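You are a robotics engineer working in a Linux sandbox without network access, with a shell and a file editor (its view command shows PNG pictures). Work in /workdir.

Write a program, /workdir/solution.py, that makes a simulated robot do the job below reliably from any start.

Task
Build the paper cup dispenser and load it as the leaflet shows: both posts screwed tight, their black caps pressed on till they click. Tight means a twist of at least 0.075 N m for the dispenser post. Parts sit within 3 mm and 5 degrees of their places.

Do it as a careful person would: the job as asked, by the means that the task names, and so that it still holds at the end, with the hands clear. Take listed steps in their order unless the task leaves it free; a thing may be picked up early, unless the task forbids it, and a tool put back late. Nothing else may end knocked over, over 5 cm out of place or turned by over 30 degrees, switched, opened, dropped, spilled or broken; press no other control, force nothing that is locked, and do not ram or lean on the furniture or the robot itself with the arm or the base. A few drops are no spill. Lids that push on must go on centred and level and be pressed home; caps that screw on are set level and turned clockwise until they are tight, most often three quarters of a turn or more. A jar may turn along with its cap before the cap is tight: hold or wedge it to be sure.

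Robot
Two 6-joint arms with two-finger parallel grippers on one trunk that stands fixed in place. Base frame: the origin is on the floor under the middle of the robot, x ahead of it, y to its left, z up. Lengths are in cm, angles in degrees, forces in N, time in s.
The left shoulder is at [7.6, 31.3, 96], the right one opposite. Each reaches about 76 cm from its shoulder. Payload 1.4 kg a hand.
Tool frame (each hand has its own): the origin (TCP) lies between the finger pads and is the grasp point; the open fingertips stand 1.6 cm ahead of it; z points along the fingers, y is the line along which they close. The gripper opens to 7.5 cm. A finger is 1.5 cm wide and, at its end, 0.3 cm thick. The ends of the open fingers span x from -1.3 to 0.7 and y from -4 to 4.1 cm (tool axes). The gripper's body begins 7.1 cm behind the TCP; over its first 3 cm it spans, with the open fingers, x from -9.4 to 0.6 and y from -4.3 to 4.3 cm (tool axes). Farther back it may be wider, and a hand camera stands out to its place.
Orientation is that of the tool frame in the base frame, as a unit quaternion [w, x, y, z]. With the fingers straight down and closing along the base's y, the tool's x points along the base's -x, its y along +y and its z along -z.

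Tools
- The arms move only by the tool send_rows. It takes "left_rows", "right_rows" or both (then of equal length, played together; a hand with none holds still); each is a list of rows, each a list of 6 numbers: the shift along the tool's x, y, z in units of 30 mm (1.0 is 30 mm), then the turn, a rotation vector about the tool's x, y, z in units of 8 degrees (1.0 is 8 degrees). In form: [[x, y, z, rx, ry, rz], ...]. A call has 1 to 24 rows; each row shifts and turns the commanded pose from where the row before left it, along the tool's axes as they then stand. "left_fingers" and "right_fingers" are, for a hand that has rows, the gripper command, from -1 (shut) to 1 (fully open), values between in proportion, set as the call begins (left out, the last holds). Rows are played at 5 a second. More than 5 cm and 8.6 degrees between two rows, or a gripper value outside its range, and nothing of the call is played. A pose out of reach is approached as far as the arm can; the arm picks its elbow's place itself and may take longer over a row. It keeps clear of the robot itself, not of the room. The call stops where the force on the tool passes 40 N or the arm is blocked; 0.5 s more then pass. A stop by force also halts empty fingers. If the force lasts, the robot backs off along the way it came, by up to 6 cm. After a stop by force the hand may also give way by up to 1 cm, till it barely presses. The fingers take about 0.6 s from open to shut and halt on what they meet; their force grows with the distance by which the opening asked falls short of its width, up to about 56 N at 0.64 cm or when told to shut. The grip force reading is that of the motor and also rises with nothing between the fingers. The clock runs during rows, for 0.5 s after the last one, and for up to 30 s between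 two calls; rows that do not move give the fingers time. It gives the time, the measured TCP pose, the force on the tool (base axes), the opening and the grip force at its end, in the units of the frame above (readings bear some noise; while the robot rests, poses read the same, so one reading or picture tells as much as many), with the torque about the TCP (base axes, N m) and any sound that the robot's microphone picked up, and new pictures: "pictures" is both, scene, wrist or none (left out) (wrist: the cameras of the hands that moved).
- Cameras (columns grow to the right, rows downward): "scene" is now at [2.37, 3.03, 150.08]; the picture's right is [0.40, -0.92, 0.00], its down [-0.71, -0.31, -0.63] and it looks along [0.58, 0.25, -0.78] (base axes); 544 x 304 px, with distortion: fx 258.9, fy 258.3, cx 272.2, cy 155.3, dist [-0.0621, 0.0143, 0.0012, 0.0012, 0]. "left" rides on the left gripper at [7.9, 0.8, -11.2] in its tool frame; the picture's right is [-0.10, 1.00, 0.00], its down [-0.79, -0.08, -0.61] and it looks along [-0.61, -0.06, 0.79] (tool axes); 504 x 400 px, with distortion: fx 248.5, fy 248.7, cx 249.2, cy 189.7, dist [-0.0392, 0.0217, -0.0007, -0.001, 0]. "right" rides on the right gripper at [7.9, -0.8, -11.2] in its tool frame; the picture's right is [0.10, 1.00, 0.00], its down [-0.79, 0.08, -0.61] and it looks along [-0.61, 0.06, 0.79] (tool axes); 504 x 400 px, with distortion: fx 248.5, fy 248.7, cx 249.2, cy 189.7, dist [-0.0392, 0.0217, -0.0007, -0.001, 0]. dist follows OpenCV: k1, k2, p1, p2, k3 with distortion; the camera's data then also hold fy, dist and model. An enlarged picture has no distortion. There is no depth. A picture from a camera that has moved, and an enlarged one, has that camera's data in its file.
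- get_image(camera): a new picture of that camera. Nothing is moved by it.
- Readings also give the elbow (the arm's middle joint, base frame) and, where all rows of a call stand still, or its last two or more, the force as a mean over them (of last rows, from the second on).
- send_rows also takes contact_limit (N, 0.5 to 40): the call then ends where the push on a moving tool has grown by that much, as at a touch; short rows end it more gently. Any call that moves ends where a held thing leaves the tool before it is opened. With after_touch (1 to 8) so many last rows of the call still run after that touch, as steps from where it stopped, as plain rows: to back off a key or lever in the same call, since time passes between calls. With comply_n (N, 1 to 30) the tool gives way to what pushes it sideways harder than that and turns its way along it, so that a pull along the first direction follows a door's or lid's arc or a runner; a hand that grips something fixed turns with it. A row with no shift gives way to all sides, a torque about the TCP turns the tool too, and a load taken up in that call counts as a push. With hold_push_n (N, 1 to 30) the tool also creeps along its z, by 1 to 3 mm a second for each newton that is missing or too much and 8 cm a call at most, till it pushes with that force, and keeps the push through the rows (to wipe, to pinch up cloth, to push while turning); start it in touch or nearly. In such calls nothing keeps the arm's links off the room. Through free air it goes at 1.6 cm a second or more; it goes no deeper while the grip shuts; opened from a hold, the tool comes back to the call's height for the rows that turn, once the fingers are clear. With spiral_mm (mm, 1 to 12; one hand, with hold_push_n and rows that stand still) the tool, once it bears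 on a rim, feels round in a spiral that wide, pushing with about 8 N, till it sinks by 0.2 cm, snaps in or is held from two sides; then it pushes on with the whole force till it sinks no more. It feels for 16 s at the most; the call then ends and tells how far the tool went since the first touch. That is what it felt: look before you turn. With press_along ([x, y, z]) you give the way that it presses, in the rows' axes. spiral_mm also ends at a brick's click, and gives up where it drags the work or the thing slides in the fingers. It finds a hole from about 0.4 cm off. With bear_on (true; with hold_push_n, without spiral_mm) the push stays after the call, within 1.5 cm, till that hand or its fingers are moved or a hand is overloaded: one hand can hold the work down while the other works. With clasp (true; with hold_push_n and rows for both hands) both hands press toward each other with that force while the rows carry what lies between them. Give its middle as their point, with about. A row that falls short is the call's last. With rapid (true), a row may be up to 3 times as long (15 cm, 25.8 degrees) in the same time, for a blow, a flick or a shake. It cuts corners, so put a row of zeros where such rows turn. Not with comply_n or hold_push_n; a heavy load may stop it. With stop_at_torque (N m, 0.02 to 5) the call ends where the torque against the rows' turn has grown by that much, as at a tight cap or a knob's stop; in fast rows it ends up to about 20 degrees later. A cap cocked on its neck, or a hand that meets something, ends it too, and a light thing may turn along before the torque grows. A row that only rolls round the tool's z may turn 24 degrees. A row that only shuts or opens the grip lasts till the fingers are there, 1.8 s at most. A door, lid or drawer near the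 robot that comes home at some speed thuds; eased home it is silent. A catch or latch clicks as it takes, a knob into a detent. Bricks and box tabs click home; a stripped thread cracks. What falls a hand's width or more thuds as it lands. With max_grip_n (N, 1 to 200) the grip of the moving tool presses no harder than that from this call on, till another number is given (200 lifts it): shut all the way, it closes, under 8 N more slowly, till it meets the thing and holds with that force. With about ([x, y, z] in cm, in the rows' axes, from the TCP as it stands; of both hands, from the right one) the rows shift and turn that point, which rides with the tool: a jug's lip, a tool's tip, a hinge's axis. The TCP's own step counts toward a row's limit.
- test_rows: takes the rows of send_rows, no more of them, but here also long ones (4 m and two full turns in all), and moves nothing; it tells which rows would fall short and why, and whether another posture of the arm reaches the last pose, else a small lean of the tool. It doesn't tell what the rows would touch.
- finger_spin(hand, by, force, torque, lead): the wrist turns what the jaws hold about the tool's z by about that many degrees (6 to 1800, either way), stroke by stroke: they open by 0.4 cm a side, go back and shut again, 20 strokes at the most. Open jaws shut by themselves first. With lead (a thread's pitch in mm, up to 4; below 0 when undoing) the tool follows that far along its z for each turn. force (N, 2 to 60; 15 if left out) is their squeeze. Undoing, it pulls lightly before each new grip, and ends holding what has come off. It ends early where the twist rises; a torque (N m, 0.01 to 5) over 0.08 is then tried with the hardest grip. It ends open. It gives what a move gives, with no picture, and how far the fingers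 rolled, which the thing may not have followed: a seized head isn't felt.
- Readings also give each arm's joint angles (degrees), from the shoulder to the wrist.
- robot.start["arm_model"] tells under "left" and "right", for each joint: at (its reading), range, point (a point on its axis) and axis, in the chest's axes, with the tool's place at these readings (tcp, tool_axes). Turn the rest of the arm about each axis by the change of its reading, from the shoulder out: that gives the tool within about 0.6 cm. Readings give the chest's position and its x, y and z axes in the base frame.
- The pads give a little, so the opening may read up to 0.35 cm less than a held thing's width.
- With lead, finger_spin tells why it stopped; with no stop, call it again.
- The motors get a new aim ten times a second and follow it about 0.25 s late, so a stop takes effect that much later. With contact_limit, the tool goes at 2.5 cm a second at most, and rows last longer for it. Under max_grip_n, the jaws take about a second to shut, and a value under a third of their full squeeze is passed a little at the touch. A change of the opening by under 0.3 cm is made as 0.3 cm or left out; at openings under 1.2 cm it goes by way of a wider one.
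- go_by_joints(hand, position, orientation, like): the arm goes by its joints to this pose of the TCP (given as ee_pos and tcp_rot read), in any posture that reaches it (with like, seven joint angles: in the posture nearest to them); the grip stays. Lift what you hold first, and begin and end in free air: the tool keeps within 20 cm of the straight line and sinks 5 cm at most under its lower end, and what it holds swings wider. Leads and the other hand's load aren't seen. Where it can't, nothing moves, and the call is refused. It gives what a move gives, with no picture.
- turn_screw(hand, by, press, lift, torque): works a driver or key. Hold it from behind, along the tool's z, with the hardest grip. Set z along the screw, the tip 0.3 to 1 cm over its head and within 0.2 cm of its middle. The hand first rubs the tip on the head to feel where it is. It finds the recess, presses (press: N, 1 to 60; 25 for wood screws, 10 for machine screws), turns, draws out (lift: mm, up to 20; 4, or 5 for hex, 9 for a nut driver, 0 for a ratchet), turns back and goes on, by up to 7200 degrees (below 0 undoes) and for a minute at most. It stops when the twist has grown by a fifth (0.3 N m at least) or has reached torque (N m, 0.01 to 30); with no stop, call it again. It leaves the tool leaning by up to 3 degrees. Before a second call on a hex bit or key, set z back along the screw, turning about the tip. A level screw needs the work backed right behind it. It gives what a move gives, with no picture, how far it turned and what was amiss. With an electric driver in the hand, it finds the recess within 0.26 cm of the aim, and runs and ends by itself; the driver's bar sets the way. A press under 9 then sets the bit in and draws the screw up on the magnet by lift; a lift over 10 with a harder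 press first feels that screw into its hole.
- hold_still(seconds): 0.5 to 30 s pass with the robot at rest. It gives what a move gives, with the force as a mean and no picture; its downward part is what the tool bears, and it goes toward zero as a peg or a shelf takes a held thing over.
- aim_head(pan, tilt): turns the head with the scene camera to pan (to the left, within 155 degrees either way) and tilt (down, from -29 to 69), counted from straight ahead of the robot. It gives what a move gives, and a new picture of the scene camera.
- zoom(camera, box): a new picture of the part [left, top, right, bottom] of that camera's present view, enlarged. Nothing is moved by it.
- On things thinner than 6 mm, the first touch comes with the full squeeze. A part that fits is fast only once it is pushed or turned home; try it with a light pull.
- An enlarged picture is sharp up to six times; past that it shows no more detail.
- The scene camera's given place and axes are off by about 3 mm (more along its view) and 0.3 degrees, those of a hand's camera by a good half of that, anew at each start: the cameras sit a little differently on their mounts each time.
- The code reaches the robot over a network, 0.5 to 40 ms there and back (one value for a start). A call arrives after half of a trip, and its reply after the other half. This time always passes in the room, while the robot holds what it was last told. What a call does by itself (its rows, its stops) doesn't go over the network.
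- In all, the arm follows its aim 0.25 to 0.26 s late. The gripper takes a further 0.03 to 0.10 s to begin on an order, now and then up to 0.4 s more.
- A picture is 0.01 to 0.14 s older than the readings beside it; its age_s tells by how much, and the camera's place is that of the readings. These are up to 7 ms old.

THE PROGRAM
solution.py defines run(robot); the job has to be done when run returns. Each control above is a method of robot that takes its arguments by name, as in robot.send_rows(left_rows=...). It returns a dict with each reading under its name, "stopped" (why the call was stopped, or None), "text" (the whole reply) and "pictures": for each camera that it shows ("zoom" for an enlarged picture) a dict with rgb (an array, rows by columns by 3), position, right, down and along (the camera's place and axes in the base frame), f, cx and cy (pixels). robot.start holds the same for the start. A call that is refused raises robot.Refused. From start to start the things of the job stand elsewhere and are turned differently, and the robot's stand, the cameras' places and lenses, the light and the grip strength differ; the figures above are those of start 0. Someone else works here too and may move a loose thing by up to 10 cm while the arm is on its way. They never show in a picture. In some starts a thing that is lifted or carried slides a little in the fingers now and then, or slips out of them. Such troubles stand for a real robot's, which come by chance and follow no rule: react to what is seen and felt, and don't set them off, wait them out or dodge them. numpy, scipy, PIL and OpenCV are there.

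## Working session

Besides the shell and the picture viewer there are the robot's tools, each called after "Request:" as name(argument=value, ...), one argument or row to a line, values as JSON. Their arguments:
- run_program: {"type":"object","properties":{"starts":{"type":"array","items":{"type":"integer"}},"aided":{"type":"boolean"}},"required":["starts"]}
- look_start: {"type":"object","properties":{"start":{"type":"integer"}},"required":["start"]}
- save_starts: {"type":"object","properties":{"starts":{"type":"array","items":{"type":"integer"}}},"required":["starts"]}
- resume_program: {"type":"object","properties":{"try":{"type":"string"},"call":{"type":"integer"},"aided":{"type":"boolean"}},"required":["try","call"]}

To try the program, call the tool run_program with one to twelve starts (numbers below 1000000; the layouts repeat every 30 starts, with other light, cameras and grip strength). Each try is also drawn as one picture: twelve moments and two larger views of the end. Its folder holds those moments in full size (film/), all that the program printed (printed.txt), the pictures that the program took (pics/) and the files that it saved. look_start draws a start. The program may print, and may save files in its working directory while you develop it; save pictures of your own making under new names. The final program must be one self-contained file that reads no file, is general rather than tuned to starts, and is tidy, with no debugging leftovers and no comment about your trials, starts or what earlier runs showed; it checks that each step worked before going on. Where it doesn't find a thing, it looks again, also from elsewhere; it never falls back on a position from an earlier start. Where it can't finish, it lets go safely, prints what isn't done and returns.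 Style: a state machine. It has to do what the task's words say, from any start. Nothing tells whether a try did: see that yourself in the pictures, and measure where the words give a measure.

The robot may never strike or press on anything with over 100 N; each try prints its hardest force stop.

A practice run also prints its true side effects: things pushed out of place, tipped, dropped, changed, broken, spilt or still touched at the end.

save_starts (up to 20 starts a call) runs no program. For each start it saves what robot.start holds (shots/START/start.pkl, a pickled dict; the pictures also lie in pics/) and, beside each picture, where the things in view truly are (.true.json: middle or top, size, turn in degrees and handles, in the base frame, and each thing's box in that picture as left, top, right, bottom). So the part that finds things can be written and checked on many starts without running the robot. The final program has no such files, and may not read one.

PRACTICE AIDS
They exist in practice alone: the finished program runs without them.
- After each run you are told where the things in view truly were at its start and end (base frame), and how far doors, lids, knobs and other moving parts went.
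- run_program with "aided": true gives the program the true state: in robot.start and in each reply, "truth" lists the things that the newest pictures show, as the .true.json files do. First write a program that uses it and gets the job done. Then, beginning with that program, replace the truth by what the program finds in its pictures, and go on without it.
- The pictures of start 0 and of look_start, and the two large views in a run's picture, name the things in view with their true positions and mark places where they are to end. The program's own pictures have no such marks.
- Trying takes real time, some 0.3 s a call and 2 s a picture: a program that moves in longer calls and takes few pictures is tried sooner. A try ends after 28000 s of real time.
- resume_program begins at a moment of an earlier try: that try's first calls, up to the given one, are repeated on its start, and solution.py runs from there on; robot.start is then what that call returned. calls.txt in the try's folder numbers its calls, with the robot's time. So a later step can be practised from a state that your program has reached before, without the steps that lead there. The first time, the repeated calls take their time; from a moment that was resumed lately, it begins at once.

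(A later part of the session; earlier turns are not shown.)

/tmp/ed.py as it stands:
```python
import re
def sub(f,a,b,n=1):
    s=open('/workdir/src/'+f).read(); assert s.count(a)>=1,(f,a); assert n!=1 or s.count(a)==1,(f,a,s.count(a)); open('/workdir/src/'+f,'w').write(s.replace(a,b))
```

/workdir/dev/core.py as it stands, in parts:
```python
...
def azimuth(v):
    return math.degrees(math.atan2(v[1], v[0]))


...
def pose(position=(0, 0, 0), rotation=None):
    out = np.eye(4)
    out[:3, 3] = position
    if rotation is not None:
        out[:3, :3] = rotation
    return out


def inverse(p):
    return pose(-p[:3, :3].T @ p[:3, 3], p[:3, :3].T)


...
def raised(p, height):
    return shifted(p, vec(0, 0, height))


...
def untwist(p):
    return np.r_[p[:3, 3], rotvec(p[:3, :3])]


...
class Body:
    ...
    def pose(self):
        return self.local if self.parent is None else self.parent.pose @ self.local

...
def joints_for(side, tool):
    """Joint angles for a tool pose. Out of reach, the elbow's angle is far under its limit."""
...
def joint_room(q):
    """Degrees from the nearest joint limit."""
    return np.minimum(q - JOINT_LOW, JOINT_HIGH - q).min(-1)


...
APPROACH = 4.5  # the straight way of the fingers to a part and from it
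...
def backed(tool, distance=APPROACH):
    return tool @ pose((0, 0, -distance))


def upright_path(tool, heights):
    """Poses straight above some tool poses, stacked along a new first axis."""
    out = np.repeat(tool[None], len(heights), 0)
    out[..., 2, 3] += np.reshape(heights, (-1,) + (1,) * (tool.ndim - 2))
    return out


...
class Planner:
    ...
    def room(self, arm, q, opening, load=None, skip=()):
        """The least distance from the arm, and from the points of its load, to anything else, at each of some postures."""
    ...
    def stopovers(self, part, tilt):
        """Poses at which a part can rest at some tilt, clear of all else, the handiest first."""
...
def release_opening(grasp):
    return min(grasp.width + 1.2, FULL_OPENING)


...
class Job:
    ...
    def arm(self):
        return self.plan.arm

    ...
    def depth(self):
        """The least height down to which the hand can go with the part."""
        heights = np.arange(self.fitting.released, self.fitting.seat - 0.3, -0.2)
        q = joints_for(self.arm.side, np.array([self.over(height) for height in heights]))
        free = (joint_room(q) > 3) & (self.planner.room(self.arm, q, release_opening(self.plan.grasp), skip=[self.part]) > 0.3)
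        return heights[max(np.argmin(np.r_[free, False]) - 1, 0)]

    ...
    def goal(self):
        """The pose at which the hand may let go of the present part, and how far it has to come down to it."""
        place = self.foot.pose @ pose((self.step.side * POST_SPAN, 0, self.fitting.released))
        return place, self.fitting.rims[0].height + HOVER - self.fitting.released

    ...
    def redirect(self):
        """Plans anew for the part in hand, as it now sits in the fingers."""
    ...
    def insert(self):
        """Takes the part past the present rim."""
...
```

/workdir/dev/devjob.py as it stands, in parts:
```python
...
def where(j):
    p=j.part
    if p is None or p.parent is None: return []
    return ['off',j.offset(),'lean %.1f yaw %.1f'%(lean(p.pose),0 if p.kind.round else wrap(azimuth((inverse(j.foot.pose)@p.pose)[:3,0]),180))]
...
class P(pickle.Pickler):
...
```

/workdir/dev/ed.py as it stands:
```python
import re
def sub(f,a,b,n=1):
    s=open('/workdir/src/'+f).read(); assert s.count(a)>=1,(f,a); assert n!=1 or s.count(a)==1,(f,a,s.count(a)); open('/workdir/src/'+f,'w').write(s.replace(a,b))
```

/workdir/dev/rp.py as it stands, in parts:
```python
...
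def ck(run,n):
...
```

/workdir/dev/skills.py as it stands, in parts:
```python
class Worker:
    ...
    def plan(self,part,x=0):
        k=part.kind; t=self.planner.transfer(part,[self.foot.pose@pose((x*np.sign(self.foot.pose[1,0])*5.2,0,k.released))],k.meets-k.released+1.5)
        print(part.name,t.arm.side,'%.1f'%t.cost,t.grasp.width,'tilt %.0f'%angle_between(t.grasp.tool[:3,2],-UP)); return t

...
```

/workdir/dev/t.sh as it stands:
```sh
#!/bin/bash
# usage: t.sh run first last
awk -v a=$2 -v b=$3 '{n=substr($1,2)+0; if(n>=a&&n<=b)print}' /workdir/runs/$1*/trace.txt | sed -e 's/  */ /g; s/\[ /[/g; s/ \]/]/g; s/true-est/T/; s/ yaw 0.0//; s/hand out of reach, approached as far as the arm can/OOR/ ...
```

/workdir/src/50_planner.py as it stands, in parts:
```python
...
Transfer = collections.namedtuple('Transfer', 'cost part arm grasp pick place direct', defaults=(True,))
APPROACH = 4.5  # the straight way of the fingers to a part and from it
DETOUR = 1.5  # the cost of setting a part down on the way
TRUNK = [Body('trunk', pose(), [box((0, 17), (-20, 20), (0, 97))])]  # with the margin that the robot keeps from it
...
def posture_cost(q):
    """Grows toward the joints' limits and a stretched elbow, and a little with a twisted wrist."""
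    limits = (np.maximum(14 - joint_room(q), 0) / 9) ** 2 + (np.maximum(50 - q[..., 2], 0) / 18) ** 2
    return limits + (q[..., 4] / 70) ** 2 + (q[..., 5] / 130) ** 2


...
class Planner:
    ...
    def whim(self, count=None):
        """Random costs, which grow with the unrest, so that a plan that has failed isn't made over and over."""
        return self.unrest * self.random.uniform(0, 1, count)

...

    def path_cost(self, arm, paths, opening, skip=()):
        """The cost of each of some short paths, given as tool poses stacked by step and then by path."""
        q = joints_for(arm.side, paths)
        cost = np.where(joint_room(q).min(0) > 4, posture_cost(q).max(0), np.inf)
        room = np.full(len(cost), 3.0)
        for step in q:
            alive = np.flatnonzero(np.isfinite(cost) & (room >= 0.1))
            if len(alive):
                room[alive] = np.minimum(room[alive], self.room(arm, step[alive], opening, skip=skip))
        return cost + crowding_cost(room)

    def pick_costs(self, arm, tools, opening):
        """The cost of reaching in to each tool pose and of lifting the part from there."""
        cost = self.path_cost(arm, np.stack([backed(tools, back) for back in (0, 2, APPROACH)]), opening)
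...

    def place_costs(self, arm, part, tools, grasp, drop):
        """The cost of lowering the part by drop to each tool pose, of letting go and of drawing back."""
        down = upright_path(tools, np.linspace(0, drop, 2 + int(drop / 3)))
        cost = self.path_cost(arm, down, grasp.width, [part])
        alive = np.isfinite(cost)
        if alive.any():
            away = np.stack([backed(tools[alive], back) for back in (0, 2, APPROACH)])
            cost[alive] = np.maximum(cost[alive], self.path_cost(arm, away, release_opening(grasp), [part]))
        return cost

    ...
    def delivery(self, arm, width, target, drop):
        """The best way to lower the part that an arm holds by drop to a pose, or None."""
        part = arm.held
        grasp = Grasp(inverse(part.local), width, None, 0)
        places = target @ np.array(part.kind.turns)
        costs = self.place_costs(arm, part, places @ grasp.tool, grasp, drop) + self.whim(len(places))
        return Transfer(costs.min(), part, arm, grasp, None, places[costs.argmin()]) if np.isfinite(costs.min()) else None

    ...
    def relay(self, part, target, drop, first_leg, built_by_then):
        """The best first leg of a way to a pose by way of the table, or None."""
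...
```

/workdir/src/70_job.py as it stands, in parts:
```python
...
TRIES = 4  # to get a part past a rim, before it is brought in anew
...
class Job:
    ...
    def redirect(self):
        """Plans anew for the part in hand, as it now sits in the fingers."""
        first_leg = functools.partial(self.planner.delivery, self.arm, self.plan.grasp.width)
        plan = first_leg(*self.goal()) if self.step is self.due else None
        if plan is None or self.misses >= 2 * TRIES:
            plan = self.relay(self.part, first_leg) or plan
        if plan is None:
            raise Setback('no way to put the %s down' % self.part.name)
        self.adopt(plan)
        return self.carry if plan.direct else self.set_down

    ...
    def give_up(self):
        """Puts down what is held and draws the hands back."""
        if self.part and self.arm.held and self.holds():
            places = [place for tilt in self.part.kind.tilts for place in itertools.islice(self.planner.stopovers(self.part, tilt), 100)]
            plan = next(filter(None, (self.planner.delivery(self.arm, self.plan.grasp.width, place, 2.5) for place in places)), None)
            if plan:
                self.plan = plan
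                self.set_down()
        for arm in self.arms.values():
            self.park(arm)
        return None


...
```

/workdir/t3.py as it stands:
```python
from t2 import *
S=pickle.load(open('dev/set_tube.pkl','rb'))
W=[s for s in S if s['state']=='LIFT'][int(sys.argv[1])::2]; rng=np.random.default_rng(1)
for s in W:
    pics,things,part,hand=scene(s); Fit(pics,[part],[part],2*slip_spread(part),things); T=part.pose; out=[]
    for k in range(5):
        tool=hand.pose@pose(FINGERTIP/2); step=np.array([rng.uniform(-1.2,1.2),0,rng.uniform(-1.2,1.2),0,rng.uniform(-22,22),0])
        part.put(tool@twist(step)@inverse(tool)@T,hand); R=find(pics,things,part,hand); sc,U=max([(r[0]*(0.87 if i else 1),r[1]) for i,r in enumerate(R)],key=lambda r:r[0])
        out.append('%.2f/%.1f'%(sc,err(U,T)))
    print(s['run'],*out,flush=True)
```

```bash
cd /workdir; sed -i '/^old=Outline.strength/,/^  return strength/d' t2.py; (OMP_NUM_THREADS=1 timeout 570 python t3.py 0 >o1.txt 2>&1 &  OMP_NUM_THREADS=1 timeout 570 python t3.py 1 > o2.txt 2>&1; wait); sort o1.txt o2.txt; cat > t4.py <<'E'
import sys; sys.path.insert(0,'dev')
from rp import *
j=ck('027_start183',474); P=j.planner; arm=j.arm; part=j.part; g=j.plan.grasp
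print(j.state,'foot',j.foot.position,azimuth(j.foot.pose[:3,0]),'plan place',j.plan.place[:3,3],azimuth(j.plan.place[:3,0]))
place,drop=j.goal()
print('slip',untwist(inverse(g.tool)@inverse(part.local)))
for name,tool in(('plan',g.tool),('held',inverse(part.local))):
  for turned in part.kind.turns:
    T=place@turned@tool; down=upright_path(T[None],np.linspace(0,drop,3))[:,0]; away=np.array([backed(T,b) for b in(0,2,APPROACH)])
    for pn,path,op in(('down',down,g.width),('away',away,release_opening(g))):
        q=joints_for(arm.side,path); print(name,pn,q[-1],'jr',joint_room(q),'room',P.room(arm,q,op,skip=[part]))
E
OMP_NUM_THREADS=1 python t4.py
```

```text
023_start107 0.46/0.0 0.53/0.0 0.53/0.0 0.53/0.0 0.53/0.0
023_start110 0.48/0.0 0.55/0.0 0.55/0.0 0.55/0.0 0.55/0.0
023_start111 0.50/0.0 0.51/0.0 0.44/0.0 0.50/0.0 0.43/0.0
023_start91 0.46/0.0 0.45/0.0 0.41/0.0 0.46/0.0 0.41/0.1
025_start128 0.48/0.0 0.42/0.0 0.48/0.0 0.42/0.0 0.42/0.0
025_start143 0.42/0.0 0.37/0.0 0.37/0.0 0.37/0.0 0.43/0.0
025_start144 0.49/0.0 0.49/0.0 0.43/0.0 0.39/0.1 0.43/0.0
025_start149 0.56/0.0 0.55/0.0 0.48/0.0 0.48/0.0 0.48/0.0
026_start133 0.53/0.0 0.52/0.0 0.53/0.0 0.53/0.0 0.53/0.0
026_start138 0.52/0.0 0.59/0.0 0.51/0.0 0.59/0.0 0.59/0.0
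026_start173 0.27/1.0 0.45/0.0 0.39/0.0 0.39/0.0 0.39/0.0
026_start179 0.55/0.0 0.50/0.0 0.47/0.0 0.48/0.0 0.48/0.0
027_start180 0.53/0.0 0.47/0.0 0.47/0.0 0.53/0.0 0.47/0.0
027_start182 0.44/0.3 0.38/0.0 0.39/0.1 0.44/0.0 0.44/0.1
027_start183 0.47/0.1 0.47/0.3 0.42/0.1 0.47/0.3 0.47/0.1
027_start184 0.54/0.0 0.54/0.0 0.54/0.0 0.62/0.0 0.62/0.0
027_start185 0.54/0.0 0.54/0.0 0.47/0.0 0.54/0.0 0.47/0.0
027_start191 0.61/0.0 0.53/0.0 0.44/1.0 0.61/0.0 0.53/0.0
027_start195 0.46/0.0 0.47/0.0 0.47/0.0 0.53/0.0 0.52/0.0
redirect foot [50.01 -2.29 72.94] 94.76912398308427 plan place [50.14 -2.31 90.54] 94.76549827521465
slip [ 0.3  -0.16  0.05  0.48  1.15  0.81]
plan down [26.88 49.95 45.42 61.45 44.6  58.09] jr [28.11 23.38 17.42] room [0.28 0.82 1.53]
plan away [23.18 46.83 53.02 60.45 45.95 62.99] jr [28.11 27.11 25.02] room [0.36 0.31 0.47]
plan down [  36.72   70.34  -56.81  127.38  -39.55 -133.35] jr [-73.88 -79.05 -84.81] room [3. 3. 3.]
plan away [  39.63   72.03  -71.5   127.66  -38.   -136.49] jr [-73.88 -84.92 -99.5 ] room [3. 3. 3.]
held down [26.99 50.55 44.45 62.02 43.33 57.35] jr [27.33 22.53 16.45] room [0.1  0.82 1.32]
held away [23.38 47.2  52.38 60.7  44.64 62.02] jr [27.33 26.4  24.38] room [0.15 0.08 0.25]
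held down [  36.65   70.3   -54.92  126.8   -38.43 -133.72] jr [-72.   -77.16 -82.92] room [3. 3. 3.]
held away [  39.49   71.92  -69.61  127.05  -36.93 -136.77] jr [-72.   -83.03 -97.61] room [3. 3. 3.]
```

```bash
cd /workdir; cat > /tmp/e.py <<'E'
import sys; sys.path.insert(0,'dev')
from ed import sub
sub('50_planner.py','''    def path_cost(self, arm, paths, opening, skip=()):
        """The cost of each of some short paths, given as tool poses stacked by step and then by path."""
        q = joints_for(arm.side, paths)
        cost = np.where(joint_room(q).min(0) > 4, posture_cost(q).max(0), np.inf)
        room = np.full(len(cost), 3.0)
        for step in q:
            alive = np.flatnonzero(np.isfinite(cost) & (room >= 0.1))
            if len(alive):
                room[alive] = np.minimum(room[alive], self.room(arm, step[alive], opening, skip=skip))
''','''    def path_cost(self, arm, paths, opening, skip=()):
        """The cost of each of some short paths, given as tool poses stacked by step and then by path.

        With a part in hand, the margins are slimmer: they were kept for the way in which it has come to sit there.
        """
        q, leeway = joints_for(arm.side, paths), LEEWAY * (arm.held is not None and not self.imagining_free_hands)
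        cost = np.where(joint_room(q).min(0) > 4 - 8 * leeway, posture_cost(q).max(0), np.inf)
        room = np.full(len(cost), 3.0)
        for step in q:
            alive = np.flatnonzero(np.isfinite(cost) & (room >= 0.1))
            if len(alive):
                room[alive] = np.minimum(room[alive], self.room(arm, step[alive], opening, skip=skip) + leeway)
''')
sub('50_planner.py','''    def path_cost(self, arm, paths, opening, skip=()):
        """The cost of each of some short paths, given as tool poses stacked by step and then by path.

        With a part in hand, the margins are slimmer: they were kept for the way in which it has come to sit there.
        """
        q, leeway = joints_for(arm.side, paths), LEEWAY * (arm.held is not None and not self.imagining_free_hands)
''','''    def path_cost(self, arm, paths, opening, skip=(), leeway=0.0):
        """The cost of each of some short paths, given as tool poses stacked by step and then by path."""
        q = joints_for(arm.side, paths)
''')
sub('50_planner.py','''    def place_costs(self, arm, part, tools, grasp, drop):''','''    def place_costs(self, arm, part, tools, grasp, drop, leeway=0.0):''')
sub('50_planner.py','''grasp.width, [part])''','''grasp.width, [part], leeway)''')
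sub('50_planner.py','''release_opening(grasp), [part]))''','''release_opening(grasp), [part], leeway))''')
sub('50_planner.py','''        """The best way to lower the part that an arm holds by drop to a pose, or None."""
        part = arm.held
        grasp = Grasp(inverse(part.local), width, None, 0)
        places = target @ np.array(part.kind.turns)
        costs = self.place_costs(arm, part, places @ grasp.tool, grasp, drop) + self.whim(len(places))
''','''        """The best way to lower the part that an arm holds by drop to a pose, or None. After setbacks it may end higher."""
        part, rise = arm.held, min(self.unrest / 2, 1)
        grasp = Grasp(inverse(part.local), width, None, 0)
        places = target @ np.array(part.kind.turns)
        tools = upright_path(places @ grasp.tool, [rise])[0]
        costs = self.place_costs(arm, part, tools, grasp, drop - rise, LEEWAY) + self.whim(len(places))
''')
sub('50_planner.py','''DETOUR = 1.5''','''LEEWAY = 0.3  # how much of a plan's margins may be used up by the way in which a part comes to sit in the fingers
DETOUR = 1.5''')
E
python /tmp/e.py; cat > t4.py <<'E'
import sys; sys.path.insert(0,'dev')
from rp import *
j=ck('027_start183',474); P=j.planner; arm=j.arm; part=j.part; g=j.plan.grasp
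print(j.redirect().__name__, j.plan.cost, j.depth())
first_leg = functools.partial(j.planner.delivery, j.arm, j.plan.grasp.width)
t=time.time(); r=j.relay(part,first_leg); print(r and (r.cost,r.place[:3,3]),time.time()-t)
E
OMP_NUM_THREADS=1 python t4.py
```

```text
carry 1.0577113611752647 17.6
None 0.2641103267669678
```

```bash
cd /workdir; cat >> t4.py <<'E'
pl=list(itertools.islice(P.stopovers(part,0),80)); print(len(pl),j.bench.front)
for p in pl[:6]:
    T=p@np.array(part.kind.turns)@inverse(part.local); q=joints_for(arm.side,T); print(p[:3,3],azimuth(p[:3,0]),joint_room(q),P.room(arm,q,2.6,skip=[part]))
print([(t.name,t.position) for t in j.bench.things])
E
OMP_NUM_THREADS=1 python t4.py
```

```text
carry 1.0577113611752647 17.6
None 0.257831335067749
80 24.733308522577445
[35.73  6.   73.  ] 135.0 [28.46 10.01] [-0.76 -0.76]
[38.73  9.   73.  ] 0.0 [ 45.57 -56.07] [-0.76  3.  ]
[35.73  3.   73.  ] 45.0 [ 45.24 -59.31] [-0.76  1.29]
[35.73  0.   73.  ] 135.0 [19.89 16.47] [-0.76 -0.76]
[38.73  6.   73.  ] 90.0 [ 55.82 -43.27] [-0.76  1.2 ]
[32.73  0.   73.  ] 45.0 [ 33.71 -59.14] [-0.76 -0.76]
[('leaflet', array([77.12, -1.22, 86.28])), ('board', array([ 47.97, -23.75,  72.97])), ('board', array([48.43, 25.79, 72.96])), ('foot', array([50.01, -2.29, 72.94])), ('blue plate', array([50.12, -2.31, 81.43])), ('lid', array([ 46.81, -19.62,  73.81])), ('white plate', array([ 43.86, -29.09,  77.51])), ('cups', array([ 60.92, -20.03,  73.76])), ('collar', array([50.14, -2.34, 81.42])), ('cap', array([ 39.72, -11.05,  73.88])), ('cap', array([38.88, 16.86, 73.93])), ('tube', array([50.08, -2.3 , 82.54])), ('post', array([50.47, -7.5 , 74.2 ])), ('post', array([49.61,  2.91, 74.19]))]
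```

```bash
cd /workdir; cat > /tmp/e.py <<'E'
import sys; sys.path.insert(0,'dev')
from ed import sub
sub('50_planner.py','''or None. After setbacks it may end higher."""
        part, rise = arm.held, min(self.unrest / 2, 1)
''','''or None."""
        part = arm.held
''')
sub('50_planner.py','''        tools = upright_path(places @ grasp.tool, [rise])[0]
        costs = self.place_costs(arm, part, tools, grasp, drop - rise, LEEWAY) + self.whim(len(places))
        return Transfer(costs.min(), part, arm, grasp, None, places[costs.argmin()]) if np.isfinite(costs.min()) else None
''','''        costs = self.place_costs(arm, part, places @ grasp.tool, grasp, drop, LEEWAY) + self.whim(len(places))
        return Transfer(costs.min(), part, arm, grasp, None, places[costs.argmin()]) if np.isfinite(costs.min()) else None

    def deposit(self, arm, width, place, drop):
        """The same for a place on the table. Where the fingers reach under the part, it ends as much higher."""
        plans = (self.delivery(arm, width, raised(place, rise), drop - rise) for rise in (0, 0.4, 0.8, 1.3))
        return next(filter(None, plans), None)
''')
sub('70_job.py','''        first_leg = functools.partial(self.planner.delivery, self.arm, self.plan.grasp.width)
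        plan = first_leg(*self.goal()) if self.step is self.due else None
        if plan is None or self.misses >= 2 * TRIES:
            plan = self.relay(self.part, first_leg) or plan
''','''        width = self.plan.grasp.width
        plan = self.planner.delivery(self.arm, width, *self.goal()) if self.step is self.due else None
        if plan is None or self.misses >= 2 * TRIES:
            plan = self.relay(self.part, functools.partial(self.planner.deposit, self.arm, width)) or plan
''')
sub('70_job.py','''(self.planner.delivery(self.arm, self.plan.grasp.width, place, 2.5)''','''(self.planner.deposit(self.arm, self.plan.grasp.width, place, 2.5)''')
E
python /tmp/e.py; sed -i 's/j.planner.delivery/j.planner.deposit/' t4.py; OMP_NUM_THREADS=1 python t4.py | head -2; cat dev/exp.py; cat solution.py
```

```text
carry 1.0577113611752647 17.6
(np.float64(5.13052329444723), array([35.73,  3.  , 73.85])) 1.1366150379180908
from devjob import *
def go(robot): drive(robot,until=lambda j:j.setbacks>3)
import sys; sys.path.insert(0,'/workdir/dev')
from exp import go
def run(robot): go(robot)
```

Request:
run_program(
  starts=[239,212,213,225,216,219,220,224],
  aided=true,
)

```text
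start 239: the program ran to its end; ended at 1115 s after 894 calls; force stops 0; side effects: none; picture: runs/028_start239/film.png
truly, at the start (base frame, cm): dispenser foot middle [50.5, 12.2, 74.1], turned -86.0 degrees; blue ring plate middle [45.2, 46.2, 75.0], turned 2.0 degrees; rubber collar middle [42.6, 35.9, 74.9], turned -173.0 degrees; clear dispenser tube middle [62.3, 39.5, 78.8], turned -36.0 degrees; white ring plate middle [44.3, -14.0, 75.0], turned 0.0 degrees; tasting cup stack middle [66.9, -9.1, 76.5], turned -137.0 degrees; dispenser lid middle [44.7, -4.2, 75.2], turned -121.0 degrees; dispenser post middle [58.7, 48.1, 83.1], turned -88.0 degrees; dispenser post middle [57.8, -15.5, 83.1], turned -90.0 degrees; post cap middle [36.5, 41.1, 74.8], turned 161.0 degrees; post cap middle [33.1, -0.1, 73.8], turned -92.0 degrees; second dispenser parts board middle [48.3, -8.5, 73.9], turned -90.0 degrees; first dispenser parts board middle [49.4, 40.9, 73.9], turned -88.0 degrees
truly, at the end (base frame, cm): dispenser foot middle [50.5, 12.2, 74.1], turned -86.0 degrees; blue ring plate middle [50.5, 12.2, 81.8], turned -86.0 degrees; rubber collar middle [50.5, 12.2, 82.5], turned 143.0 degrees; clear dispenser tube middle [50.6, 12.2, 87.6], turned -83.0 degrees; white ring plate middle [50.5, 12.2, 91.0], turned -86.0 degrees; tasting cup stack middle [50.5, 12.2, 84.0], turned -125.0 degrees; dispenser lid middle [50.6, 12.1, 93.3], turned -107.0 degrees; dispenser post middle [50.2, 17.4, 83.5], turned -123.0 degrees; dispenser post middle [50.9, 7.0, 83.5], turned -67.0 degrees; post cap middle [50.2, 17.4, 92.4], turned 125.0 degrees; post cap middle [50.9, 7.0, 92.4], turned 156.0 degrees; first dispenser parts board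 middle [49.4, 40.9, 73.9], turned -88.0 degrees
[894 1115s] END fitted 10
calls 894 real 2365 cpu 202 MB 377 {'aim_head': 2, 'send_rows': 1661, 'zoom': 299}

start 212: the program ran to its end; ended at 1076 s after 883 calls; force stops 0; side effects: none; picture: runs/028_start212/film.png
truly, at the start (base frame, cm): dispenser foot middle [52.7, 13.2, 74.1], turned -83.0 degrees; blue ring plate middle [49.3, 42.0, 75.0], turned 0.0 degrees; rubber collar middle [52.3, 31.0, 74.9], turned -90.0 degrees; clear dispenser tube middle [70.2, 28.2, 78.0], turned -86.0 degrees; white ring plate middle [49.3, -19.0, 75.0], turned 0.0 degrees; tasting cup stack middle [69.0, -8.1, 78.6], turned -108.0 degrees; dispenser lid middle [52.3, -8.0, 75.2], turned -90.0 degrees; dispenser post middle [62.8, 43.5, 83.1], turned -90.0 degrees; dispenser post middle [62.8, -20.5, 83.1], turned -90.0 degrees; post cap middle [48.0, 23.9, 73.8], turned -174.0 degrees; post cap middle [50.8, 1.5, 74.0], turned -133.0 degrees; first dispenser parts board middle [53.3, 36.5, 73.9], turned -90.0 degrees
truly, at the end (base frame, cm): dispenser foot middle [53.9, 13.5, 74.1], turned -83.0 degrees; blue ring plate middle [53.8, 13.5, 81.8], turned -83.0 degrees; rubber collar middle [53.8, 13.5, 82.5], turned -124.0 degrees; clear dispenser tube middle [53.8, 13.5, 87.6], turned -86.0 degrees; white ring plate middle [53.8, 13.5, 91.0], turned -83.0 degrees; tasting cup stack middle [69.0, -8.1, 78.6], turned -108.0 degrees; dispenser lid middle [52.3, -8.0, 75.2], turned -90.0 degrees; dispenser post middle [53.2, 18.6, 83.5], turned -123.0 degrees; dispenser post middle [54.5, 8.3, 83.5], turned -65.0 degrees; post cap middle [50.4, 21.7, 73.8], turned -100.0 degrees;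 post cap middle [53.2, 18.6, 92.4], turned -98.0 degrees; first dispenser parts board middle [52.3, 33.4, 73.9], turned -98.0 degrees
[58] carry: Setback: the post has slid in the fingers.
[67 83s]   check board 0.76 board 0.28 LOST foot 0.70 blue plate 0.15 LOST lid 0.66 white plate 0.69 cups 0.50 collar 0.02 LOST cap 0.52 cap 0.03 LOST tube 0.33 post 0.55
[626 905s]    ! ['the left forearm leant on something, up to 5 N']
[627 906s]    ! ['the left forearm leant on something, up to 6 N']
[628 906s]    ! ['the left forearm leant on something, up to 6 N']
[629 908s]    ! ['the left forearm leant on something, up to 8 N']
[630 908s]    ! ['the left forearm leant on something, up to 9 N']
[630] pick: Setback: the cap is not in the fingers.
[631 909s]    ! ['the left forearm leant on something, up to 7 N']
[640 917s]   check board 0.72 board 0.85 foot 0.26 lid 0.66 cups 0.51 cap 0.53 cap 0.00 LOST
[801] choose: Setback: the cap is not to be seen.
[865] choose: Setback: no way to take the cap to its place.
[874] choose: Setback: no way to take the cap to its place.
[883] choose: Setback: no way to take the cap to its place.
[883 1064s] END fitted 7
calls 883 real 2248 cpu 258 MB 357 {'aim_head': 2, 'send_rows': 1415, 'zoom': 385}

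start 213: the program ran to its end; ended at 1132 s after 922 calls; force stops 0; side effects: none; picture: runs/028_start213/film.png
truly, at the start (base frame, cm): dispenser foot middle [50.2, -2.1, 74.1], turned -85.0 degrees; blue ring plate middle [44.8, 31.5, 75.0], turned -2.0 degrees; rubber collar middle [47.4, 20.4, 74.9], turned -92.0 degrees; clear dispenser tube middle [64.8, 16.6, 78.4], turned -85.0 degrees; white ring plate middle [44.3, -29.0, 75.0], turned 0.0 degrees; tasting cup stack middle [61.2, -19.8, 79.4], turned 84.0 degrees; dispenser lid middle [47.1, -19.4, 75.2], turned 120.0 degrees; dispenser post middle [58.3, 32.6, 83.1], turned -92.0 degrees; dispenser post middle [57.8, -30.5, 83.1], turned -90.0 degrees; post cap middle [39.1, 17.0, 74.8], turned -178.0 degrees; post cap middle [39.9, -9.9, 73.8], turned 6.0 degrees; second dispenser parts board middle [48.3, -23.5, 73.9], turned -90.0 degrees; first dispenser parts board middle [48.6, 25.9, 73.9], turned -92.0 degrees
truly, at the end (base frame, cm): dispenser foot middle [50.3, -2.1, 74.1], turned -85.0 degrees; blue ring plate middle [50.3, -2.1, 81.8], turned -85.0 degrees; rubber collar middle [50.3, -2.1, 82.5], turned -119.0 degrees; clear dispenser tube middle [50.2, -2.1, 87.6], turned -131.0 degrees; white ring plate middle [50.2, -2.1, 91.0], turned 95.0 degrees; tasting cup stack middle [50.2, -2.1, 84.0], turned 109.0 degrees; dispenser lid middle [50.2, -2.1, 93.3], turned 144.0 degrees; dispenser post middle [49.8, 3.1, 83.5], turned -126.0 degrees; dispenser post middle [50.7, -7.3, 83.5], turned -64.0 degrees; post cap middle [49.8, 3.1, 92.4], turned 166.0 degrees; post cap middle [50.7, -7.3, 92.4], turned -46.0 degrees; first dispenser parts board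 middle [48.6, 25.9, 73.9], turned -92.0 degrees; second dispenser parts board middle [48.3, -23.5, 73.9], turned -90.0 degrees
[675 889s]    ! ['the right forearm leant on something, up to 11 N']
[922 1132s] END fitted 10
calls 922 real 2501 cpu 193 MB 373 {'aim_head': 2, 'send_rows': 1795, 'zoom': 298}

start 225: the program ran to its end; ended at 1086 s after 909 calls; force stops 0; side effects: none; picture: runs/028_start225/film.png
truly, at the start (base frame, cm): dispenser foot middle [51.5, 3.4, 74.1], turned -92.0 degrees; blue ring plate middle [50.6, 36.1, 75.0], turned -2.0 degrees; rubber collar middle [50.8, 25.2, 74.9], turned 179.0 degrees; clear dispenser tube middle [70.0, 21.1, 78.4], turned 117.0 degrees; white ring plate middle [49.3, -24.0, 75.0], turned 0.0 degrees; tasting cup stack middle [71.8, -12.2, 78.6], turned 114.0 degrees; dispenser lid middle [52.3, -13.0, 75.2], turned -90.0 degrees; dispenser post middle [62.8, -25.5, 83.1], turned -90.0 degrees; post cap middle [42.4, 27.9, 74.8], turned -164.0 degrees; post cap middle [40.6, -3.9, 74.0], turned -69.0 degrees; first dispenser parts board middle [54.4, 30.5, 73.9], turned -92.0 degrees
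truly, at the end (base frame, cm): dispenser foot middle [51.6, 3.5, 74.1], turned -91.0 degrees; blue ring plate middle [51.6, 3.5, 81.8], turned -91.0 degrees; rubber collar middle [51.6, 3.5, 82.5], turned 111.0 degrees; clear dispenser tube middle [51.5, 3.5, 87.6], turned 112.0 degrees; white ring plate middle [51.6, 3.6, 91.0], turned 89.0 degrees; tasting cup stack middle [51.5, 3.4, 84.1], turned 133.0 degrees; dispenser lid middle [51.5, 3.5, 93.3], turned -58.0 degrees; dispenser post middle [51.7, 8.7, 83.5], turned -133.0 degrees; dispenser post middle [51.5, -1.7, 83.5], turned -61.0 degrees; post cap middle [51.7, 8.7, 92.4], turned -175.0 degrees; post cap middle [51.5, -1.7, 92.4], turned -60.0 degrees; first dispenser parts board middle [54.4, 30.5, 73.9], turned -92.0 degrees
[61] carry: Setback: the post has slid in the fingers.
[362] lift: Setback: the collar is not in the fingers.
[818] pick: Setback: the lid is not where it was.
[909 1086s] END fitted 10
calls 909 real 2209 cpu 196 MB 380 {'aim_head': 2, 'send_rows': 1479, 'zoom': 337}

start 216: the program ran to its end; ended at 1175 s after 913 calls; force stops 0; side effects: none; picture: runs/028_start216/film.png
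truly, at the start (base frame, cm): dispenser foot middle [41.0, 11.0, 74.1], turned -94.0 degrees; blue ring plate middle [39.7, 41.4, 75.0], turned 2.0 degrees; rubber collar middle [40.0, 32.6, 74.9], turned 89.0 degrees; clear dispenser tube middle [56.8, 34.8, 78.8], turned 85.0 degrees; white ring plate middle [39.3, -19.0, 75.0], turned 0.0 degrees; tasting cup stack middle [63.2, -14.2, 78.6], turned -178.0 degrees; dispenser lid middle [40.4, -7.2, 75.2], turned -76.0 degrees; dispenser post middle [53.1, 43.5, 83.1], turned -88.0 degrees; dispenser post middle [52.8, -20.5, 83.1], turned -90.0 degrees; post cap middle [29.4, 34.5, 73.8], turned -93.0 degrees; post cap middle [28.6, -13.3, 74.0], turned 128.0 degrees; second dispenser parts board middle [43.3, -13.5, 73.9], turned -90.0 degrees; first dispenser parts board middle [43.9, 36.1, 73.9], turned -88.0 degrees
truly, at the end (base frame, cm): dispenser foot middle [41.2, 11.1, 74.1], turned -92.0 degrees; blue ring plate middle [41.1, 11.1, 81.8], turned -92.0 degrees; rubber collar middle [41.2, 11.1, 82.5], turned 53.0 degrees; clear dispenser tube middle [41.2, 11.0, 87.6], turned 32.0 degrees; white ring plate middle [41.2, 11.1, 91.0], turned 88.0 degrees; tasting cup stack middle [41.3, 11.1, 84.1], turned -150.0 degrees; dispenser lid middle [41.3, 11.0, 93.3], turned -59.0 degrees; dispenser post middle [41.4, 16.3, 83.5], turned -129.0 degrees; dispenser post middle [41.0, 5.9, 83.5], turned -55.0 degrees; post cap middle [41.0, 5.9, 92.4], turned 67.0 degrees; post cap middle [41.4, 16.3, 92.4], turned -84.0 degrees; first dispenser parts board middle [43.9, 36.1, 73.9], turned -88.0 degrees; second dispenser parts board middle [43.3, -13.5, 73.9], turned -90.0 degrees
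[913 1175s] END fitted 10
calls 913 real 2473 cpu 207 MB 358 {'aim_head': 2, 'send_rows': 1738, 'zoom': 317}

start 219: the program ran to its end; ended at 1135 s after 907 calls; force stops 0; side effects: none; picture: runs/028_start219/film.png
truly, at the start (base frame, cm): dispenser foot middle [47.6, 13.1, 74.1], turned -112.0 degrees; blue ring plate middle [44.3, 42.0, 75.0], turned 0.0 degrees; rubber collar middle [47.3, 31.0, 74.9], turned -90.0 degrees; clear dispenser tube middle [67.5, 33.2, 78.0], turned -55.0 degrees; white ring plate middle [44.3, -19.0, 75.0], turned 0.0 degrees; tasting cup stack middle [66.7, -3.5, 78.6], turned -127.0 degrees; dispenser lid middle [47.5, -9.9, 75.2], turned -98.0 degrees; dispenser post middle [57.8, 43.5, 83.1], turned -90.0 degrees; dispenser post middle [57.8, -20.5, 83.1], turned -90.0 degrees; post cap middle [32.9, 33.0, 73.8], turned 81.0 degrees; post cap middle [36.0, 0.2, 74.0], turned 82.0 degrees; first dispenser parts board middle [48.3, 36.5, 73.9], turned -90.0 degrees
truly, at the end (base frame, cm): dispenser foot middle [47.6, 12.9, 74.1], turned -112.0 degrees; blue ring plate middle [47.6, 12.9, 81.8], turned -112.0 degrees; rubber collar middle [47.6, 12.9, 82.5], turned -75.0 degrees; clear dispenser tube middle [47.6, 12.8, 87.6], turned -78.0 degrees; white ring plate middle [47.6, 12.8, 91.0], turned 68.0 degrees; tasting cup stack middle [47.5, 12.9, 84.0], turned -99.0 degrees; dispenser lid middle [47.7, 12.8, 93.3], turned -80.0 degrees; dispenser post middle [49.5, 17.7, 83.5], turned -111.0 degrees; dispenser post middle [45.6, 8.0, 83.5], turned -54.0 degrees; post cap middle [49.5, 17.7, 92.4], turned -94.0 degrees; post cap middle [45.6, 8.0, 92.4], turned 99.0 degrees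; first dispenser parts board middle [48.3, 36.5, 73.9], turned -90.0 degrees
[907 1135s] END fitted 10
calls 907 real 2365 cpu 179 MB 355 {'aim_head': 2, 'send_rows': 1695, 'zoom': 299}

start 220: the program ran to its end; ended at 930 s after 701 calls; force stops 0; side effects: cups post1 is still touched; picture: runs/028_start220/film.png
truly, at the start (base frame, cm): dispenser foot middle [43.5, 4.4, 74.1], turned -58.0 degrees; blue ring plate middle [39.3, 32.0, 75.0], turned 0.0 degrees; rubber collar middle [46.6, 21.4, 74.9], turned 31.0 degrees; clear dispenser tube middle [66.7, 19.8, 78.0], turned 149.0 degrees; white ring plate middle [37.8, -28.7, 75.0], turned -1.0 degrees; tasting cup stack middle [53.3, -23.1, 79.4], turned -42.0 degrees; dispenser lid middle [42.8, -18.6, 75.2], turned 52.0 degrees; dispenser post middle [52.8, 33.5, 83.1], turned -90.0 degrees; dispenser post middle [51.3, -30.5, 83.1], turned -91.0 degrees; post cap middle [28.3, 20.8, 74.0], turned -150.0 degrees; post cap middle [39.7, -10.6, 73.8], turned 178.0 degrees; second dispenser parts board middle [41.9, -23.3, 73.9], turned -91.0 degrees; first dispenser parts board middle [43.3, 26.5, 73.9], turned -90.0 degrees
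truly, at the end (base frame, cm): dispenser foot middle [43.6, 4.2, 74.5], turned -55.0 degrees; blue ring plate middle [44.2, 4.6, 82.1], turned -55.0 degrees; rubber collar middle [44.2, 4.6, 82.8], turned 31.0 degrees; clear dispenser tube middle [44.6, 4.8, 87.9], turned 123.0 degrees; white ring plate middle [44.8, 5.0, 91.3], turned 125.0 degrees; dispenser lid middle [43.1, -19.5, 75.2], turned 54.0 degrees; dispenser post middle [41.3, 8.9, 83.8], turned -115.0 degrees; dispenser post middle [47.2, 0.4, 83.8], turned -58.0 degrees; post cap middle [41.9, 9.4, 92.7], turned -64.0 degrees; post cap middle [39.7, -10.6, 73.8], turned 178.0 degrees; second dispenser parts board middle [41.9, -23.3, 73.9], turned -91.0 degrees; dispenser leaflet middle [73.1, -7.9, 86.3], turned -89.0 degrees; first dispenser parts board middle [43.3, 26.5, 73.9], turned -90.0 degrees
arm leant on something, up to 5 N']
[631 859s]    ! ['the right forearm leant on something, up to 11 N']
[633 861s]    ! ['the right forearm leant on something, up to 21 N']
[634 862s]    ! ['the right forearm leant on something, up to 24 N']
[635 863s]    ! ['the right forearm leant on something, up to 28 N', 'stopped in row 2 (right hand): the arm was blocked (forearm on something outside); the commanded pose is now the measured one']
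[636 864s]    ! ['the right forearm leant on something, up to 10 N']
[637 865s]    ! ['the right forearm leant on something, up to 14 N']
[638 866s]    ! ['the right forearm leant on something, up to 21 N']
[638] pick: Setback: the hand does not get to the cap.
[639 872s]    ! ['the right forearm leant on something, up to 21 N']
[646 873s]   check board 0.68 board 0.63 foot 0.43 lid 0.59 LOST cups 0.51 cap 0.40
[668 892s]    ! ['the right forearm leant on something, up to 5 N']
[671 893s]    ! ['the right forearm leant on something, up to 12 N']
[673 895s]    ! ['the right forearm leant on something, up to 19 N']
[674 896s]    ! ['the right forearm leant on something, up to 23 N']
[675 897s]    ! ['the right forearm leant on something, up to 26 N', 'stopped in row 2 (right hand): the arm was blocked (forearm on something outside); the commanded pose is now the measured one']
[676 898s]    ! ['the right forearm leant on something, up to 10 N']
[677 899s]    ! ['the right forearm leant on something, up to 13 N']
[678 900s]    ! ['the right forearm leant on something, up to 18 N']
[678] pick: Setback: the hand does not get to the cap.
[679 906s]    ! ['the right forearm leant on something, up to 18 N']
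[691 922s]    ! ['the right forearm leant on something, up to 5 N']
[694 923s]    ! ['the right forearm leant on something, up to 9 N']
[696 925s]    ! ['the right forearm leant on something, up to 18 N']
[697 926s]    ! ['the right forearm leant on something, up to 22 N']
[698 927s]    ! ['the right forearm leant on something, up to 24 N', 'stopped in row 2 (right hand): the arm was blocked (forearm on something outside); the commanded pose is now the measured one']
[699 928s]    ! ['the right forearm leant on something, up to 9 N']
[700 929s]    ! ['the right forearm leant on something, up to 11 N']
[701 930s]    ! ['the right forearm leant on something, up to 15 N']
[701] pick: Setback: the hand does not get to the cap.
[701 930s] END fitted 7
calls 701 real 1905 cpu 193 MB 366 {'aim_head': 1, 'send_rows': 1252, 'zoom': 264}

start 224: the program ran to its end; ended at 1087 s after 927 calls; force stops 0; side effects: none; picture: runs/028_start224/film.png
truly, at the start (base frame, cm): dispenser foot middle [53.9, 4.0, 74.1], turned -73.0 degrees; blue ring plate middle [47.0, 31.7, 75.0], turned -3.0 degrees; rubber collar middle [49.3, 20.6, 74.9], turned -93.0 degrees; clear dispenser tube middle [69.7, 16.2, 78.0], turned 174.0 degrees; white ring plate middle [48.1, -28.7, 75.0], turned 3.0 degrees; tasting cup stack middle [69.4, -19.3, 78.6], turned -148.0 degrees; dispenser lid middle [50.4, -19.0, 75.2], turned -32.0 degrees; dispenser post middle [60.5, 32.4, 83.1], turned -93.0 degrees; post cap middle [44.1, 11.4, 74.0], turned -129.0 degrees; post cap middle [41.5, -8.1, 74.0], turned -10.0 degrees; second dispenser parts board middle [51.8, -23.0, 73.9], turned -87.0 degrees; first dispenser parts board middle [50.6, 26.0, 73.9], turned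 -93.0 degrees
truly, at the end (base frame, cm): dispenser foot middle [53.9, 3.9, 74.1], turned -74.0 degrees; blue ring plate middle [53.9, 3.9, 81.8], turned -74.0 degrees; rubber collar middle [53.9, 3.9, 82.5], turned -112.0 degrees; clear dispenser tube middle [53.8, 3.8, 87.6], turned 138.0 degrees; white ring plate middle [53.8, 3.9, 91.0], turned -74.0 degrees; tasting cup stack middle [53.8, 3.9, 84.0], turned -121.0 degrees; dispenser lid middle [53.9, 3.9, 93.3], turned -7.0 degrees; dispenser post middle [52.4, 8.9, 83.5], turned -116.0 degrees; dispenser post middle [55.3, -1.1, 83.5], turned -61.0 degrees; post cap middle [52.4, 8.9, 92.4], turned -125.0 degrees; post cap middle [55.3, -1.1, 92.4], turned 4.0 degrees; first dispenser parts board middle [50.6, 26.0, 73.9], turned -93.0 degrees; second dispenser parts board middle [51.8, -23.0, 73.9], turned -87.0 degrees
[927 1087s] END fitted 10
calls 927 real 2211 cpu 182 MB 371 {'aim_head': 2, 'send_rows': 1528, 'zoom': 300}
```

```bash
cd /workdir; python dev/sum.py 028_start21[23]; python dev/sum.py 028_start22[05]; dev/t.sh 028_start220 615 640 200
```

```text
== 028_start212
 F20:board 0.69 [ 53.49 -14.04 73.4 ] lean 0 true-est [-0.19 50.54 0.5 ] tilt 0 z0 0.0
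46 post left 35 0.2 : slid56:1.84/5.4 slid58:1.39/4.9 
    **58 in carry post the post has slid in the fingers** LOST67:board 0.28,plate 0.15,collar 0.02,cap 0.03 F84:cap 0.26 [46.65 21.41 73.86] lean 91 true-est [ 0.05 0.49 -0.06] tilt 90 z0 -0.3 A turned 2140 | seen 0.66 0.20 0.2 true tilt 0 z0 1.2
169 post right 42 0.2 : A turned 1564 | seen 0.65 0.13 0.4 true tilt 0 z0 1.2
277 blue plate left 35 1.4 : A A | seen 0.78 0.09 0.4 true tilt 0 z0 8.4
381 collar left -42 1.1 : A | seen 0.60 0.19 0.2 true tilt 0 z0 8.4
447 tube left 49 0.5 : A | seen 0.39 0.17 0.1 true tilt 0 z0 9.6
508 white plate right 0 5.8 RELAY: S
544 white plate left -28 2.8 : A | seen 0.68 0.13 0.1 true tilt 0 z0 17.6
617 cap left 70 2.9 : !626 ['the left forearm leant on something, up to 5 N'] !627 ['the left forearm leant on something, up to 6 N'] !628 ['the left forearm leant on something, up to 6 N'] !629 ['the left forearm leant on something, up to 8 N'] !630 ['the left forearm leant on something, up to 9 N'] 
    **630 in pick cap the cap is not in the fingers** !631 ['the left forearm leant on something, up to 7 N'] LOST640:cap 0.00 F657:cap 0.13 [ 93.93 -50.49 73.92] lean 91 true-est [-43.13 51.99 0.08] tilt 0 z0 0.0 F674:cap 0.13 [ 42.36 -50.19 73.49] lean 96 true-est [ 8.44 51.69 0.51] tilt 0 z0 0.0 F693:cap 0.30 [78.53 -4.97 73.84] lean 90 true-est [-27.73 6.47 0.16] tilt 0 z0 0.0 low701:cap 0.26
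701 cap left 28 1.0 : A !750 snap p10 | seen 0.35 0.34 0.6 true tilt 0 z0 18.4 F781:cap 0.15 [ 93.79 -50.5 74.1 ] lean 94 true-est [-40.59 69.1 18.3 ] tilt 0 z0 18.4 F798:cap 0.17 [ 93.08 -50.6 73.42] lean 94 true-est [-39.88 69.2 18.98] tilt 0 z0 18.4 low801:cap 0.26 
    **801 in choose cap the cap is not to be seen** F824:cap 0.12 [ 41.97 -49.95 73.6 ] lean 90 true-est [11.23 68.55 18.8 ] tilt 0 z0 18.4 F841:cap 0.13 [ 42.38 -50.19 73.74] lean 97 true-est [10.82 68.79 18.66] tilt 0 z0 18.4 F860:cap 0.18 [78.53 -5.07 73.86] lean 86 true-est [-28.13 26.77 -0.06] tilt 87 z0 -0.3 low865:cap 0.30 
    **865 in choose cap no way to take the cap to its place** 
    **874 in choose cap no way to take the cap to its place** 
    **883 in choose cap no way to take the cap to its place** END 7 1064s 883 calls
== 028_start213
46 post left 28 0.1 : A turned 1552 | seen 0.55 0.08 0.3 true tilt 0 z0 1.2
149 post right 28 0.1 : A turned 1592 | seen 0.56 0.08 0.2 true tilt 0 z0 1.2
246 blue plate left 35 1.1 : A A | seen 0.72 0.09 0.2 true tilt 0 z0 8.4
349 collar left -42 1.1 : A | seen 0.58 0.09 0.1 true tilt 0 z0 8.4
421 tube left 49 0.5 : A | seen 0.38 0.19 0.4 true tilt 0 z0 9.6
480 white plate right 49 2.4 : A A | seen 0.60 0.14 0.3 true tilt 0 z0 17.6
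591 cap left 28 0.6 : A w0.8 w1.3 p10 !656 snap p15 | seen 0.64 0.14 0.3 true tilt 0 z0 18.4
673 cap right 63 1.8 : !675 ['the right forearm leant on something, up to 11 N A w0.8 w1.3 w1.8 A p10 !749 snap p15 | seen 0.61 0.16 0.5 true tilt 0 z0 18.4
766 cups right 42 0.2 : A A w0.8 w1.3 w1.8 | seen 0.37 0.18 0.7 true tilt 0 z0 5.4
860 lid right 28 0.5 : A p15 | seen 0.57 0.08 0.5 true tilt 0 z0 18.9 END 10 1132s 922 calls
== 028_start220
46 post left 28 0.1 : A turned 1604 | seen 0.61 0.09 0.3 true tilt 0 z0 1.2
141 post right 28 0.1 : A turned 1664 | seen 0.55 0.06 0.1 true tilt 0 z0 1.2
236 blue plate left 7 0.4 : A A | seen 0.76 0.10 0.6 true tilt 0 z0 8.4
311 collar left 7 0.8 : A | seen 0.60 0.08 0.2 true tilt 0 z0 8.4
369 tube left 42 0.2 : A | seen 0.48 0.14 0.4 true tilt 0 z0 9.6
435 white plate right 0 5.1 RELAY: S
467 white plate left 7 1.6 : A | seen 0.59 0.16 0.2 true tilt 0 z0 17.6
534 cap left -14 0.9 : A w0.8 !584 snap p10 | seen 0.71 0.17 0.2 true tilt 0 z0 18.4
602 cap right 84 2.3 : !607 ['the right forearm leant on something, up to 10 N !609 ['the right forearm leant on something, up to 17 N !610 ['the right forearm leant on something, up to 22 N !611 ['the right forearm leant on something, up to 26 N !612 ['the right forearm leant on something, up to 10 N !613 ['the right forearm leant on something, up to 14 N !614 ['the right forearm leant on something, up to 17 N 
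    **614 in pick cap the hand does not get to the cap**
626 cap right 84 3.8 : !628 ['the right forearm leant on something, up to 5 N' !631 ['the right forearm leant on something, up to 11 N !633 ['the right forearm leant on something, up to 21 N !634 ['the right forearm leant on something, up to 24 N !635 ['the right forearm leant on something, up to 28 N !636 ['the right forearm leant on something, up to 10 N !637 ['the right forearm leant on something, up to 14 N !638 ['the right forearm leant on something, up to 21 N 
    **638 in pick cap the hand does not get to the cap** !639 ['the right forearm leant on something, up to 21 N LOST646:lid 0.59
666 cap right 84 6.0 : !668 ['the right forearm leant on something, up to 5 N' !671 ['the right forearm leant on something, up to 12 N !673 ['the right forearm leant on something, up to 19 N !674 ['the right forearm leant on something, up to 23 N !675 ['the right forearm leant on something, up to 26 N !676 ['the right forearm leant on something, up to 10 N !677 ['the right forearm leant on something, up to 13 N !678 ['the right forearm leant on something, up to 18 N 
    **678 in pick cap the hand does not get to the cap** !679 ['the right forearm leant on something, up to 18 N
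689 cap right 84 6.8 : !691 ['the right forearm leant on something, up to 5 N' !694 ['the right forearm leant on something, up to 9 N' !696 ['the right forearm leant on something, up to 18 N !697 ['the right forearm leant on something, up to 22 N !698 ['the right forearm leant on something, up to 24 N !699 ['the right forearm leant on something, up to 9 N' !700 ['the right forearm leant on something, up to 11 N !701 ['the right forearm leant on something, up to 15 N 
    **701 in pick cap the hand does not get to the cap** END 7 930s 701 calls
== 028_start225
 F20:board 0.66 [ 53.22 -18.4 73.4 ] lean 0 true-est [ 1.18 48.9 0.5 ] tilt 0 z0 0.0
46 post left 35 0.2 : slid61:2.24/8.9 
    **61 in carry post the post has slid in the fingers** A turned 1872 | seen 0.64 0.15 0.1 true tilt 0 z0 1.2
149 post right 35 0.2 : A turned 1628 | seen 0.59 0.09 0.2 true tilt 0 z0 1.2
250 blue plate left 42 1.4 : A A | seen 0.76 0.09 0.7 true tilt 0 z0 8.4
350 collar left -42 1.1 : 
    **362 in lift collar the collar is not in the fingers**
391 collar left -42 1.4 : A | seen 0.57 0.10 0.4 true tilt 0 z0 8.4
463 tube left 56 0.7 : A | seen 0.49 0.18 0.5 true tilt 0 z0 9.6
524 white plate right 42 1.4 : A | seen 0.67 0.17 0.3 true tilt 0 z0 17.6
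591 cap left 28 0.6 : A !632 snap p10 | seen 0.67 0.18 0.8 true tilt 0 z0 18.4
649 cap left 35 0.6 : A !691 snap p10 | seen 0.69 0.17 0.7 true tilt 0 z0 18.4
708 cups right 56 0.4 : A A | seen 0.30 0.12 0.7 true tilt 4 z0 5.3
814 lid right 42 0.7 : 
    **818 in pick lid the lid is not where it was**
846 lid left 42 0.7 : A p15 | seen 0.55 0.11 0.6 true tilt 0 z0 18.9 END 10 1086s 909 calls
[623 850s] check board 0.67 board 0.64 foot 0.45 lid 0.62 cups 0.51 cap 0.42
[623 850s] LOOK_AHEAD
[623 850s] CHOOSE
[626 850s] best_of cap 0.45 from first 0.05 2.1 T [0.4 -0.26 -0.06] tilt 87 z0 -0.3
[626 850s] look ['s6', 'l6', 'r6'] all 0.51 cap 0.59/121 moved [-0.02 0.08 -0.05] 1.8 T [0.41 -0.33 -0.04] tilt 87 z0 -0.3
[626 850s] PICK cap right w 1.7 at [-1.18 0. 1.27] tilt 84 cost 3.8 
[628 858s] ! ['the right forearm leant on something, up to 5 N']
[630 858s] look ['r1', 'r6'] all 0.66 cap 0.55/207 moved [0.02 -0.06 -0.03] 0.9 T [0.4 -0.28 -0.02] tilt 87 z0 -0.3
[631 859s] ! ['the right forearm leant on something, up to 11 N']
[632 859s] look ['r5'] all 0.66 cap 0.59/175 moved [-0. -0.01 0.01] 0.1 T [0.4 -0.27 -0.03] tilt 87 z0 -0.3
[633 861s] ! ['the right forearm leant on something, up to 21 N']
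[634 862s] ! ['the right forearm leant on something, up to 24 N']
[635 863s] ! ['the right forearm leant on something, up to 28 N', 'stopped in row 2 (right hand): the arm was blocked (forearm on something outside); the commanded pose is now the measured one']
[636 864s] ! ['the right forearm leant on something, up to 10 N']
[637 865s] ! ['the right forearm leant on something, up to 14 N']
[638 866s] ! ['the right forearm leant on something, up to 21 N']
[638 866s] settle False miss [-2.8 -2.02 -2.94] lag [0.19 5.34 1.42 4.19 0.3 0.14]
[638 866s] SETBACK in pick cap the hand does not get to the cap
[638 866s] RECOVER
[638 866s] REVIEW
[639 872s] ! ['the right forearm leant on something, up to 21 N']
```

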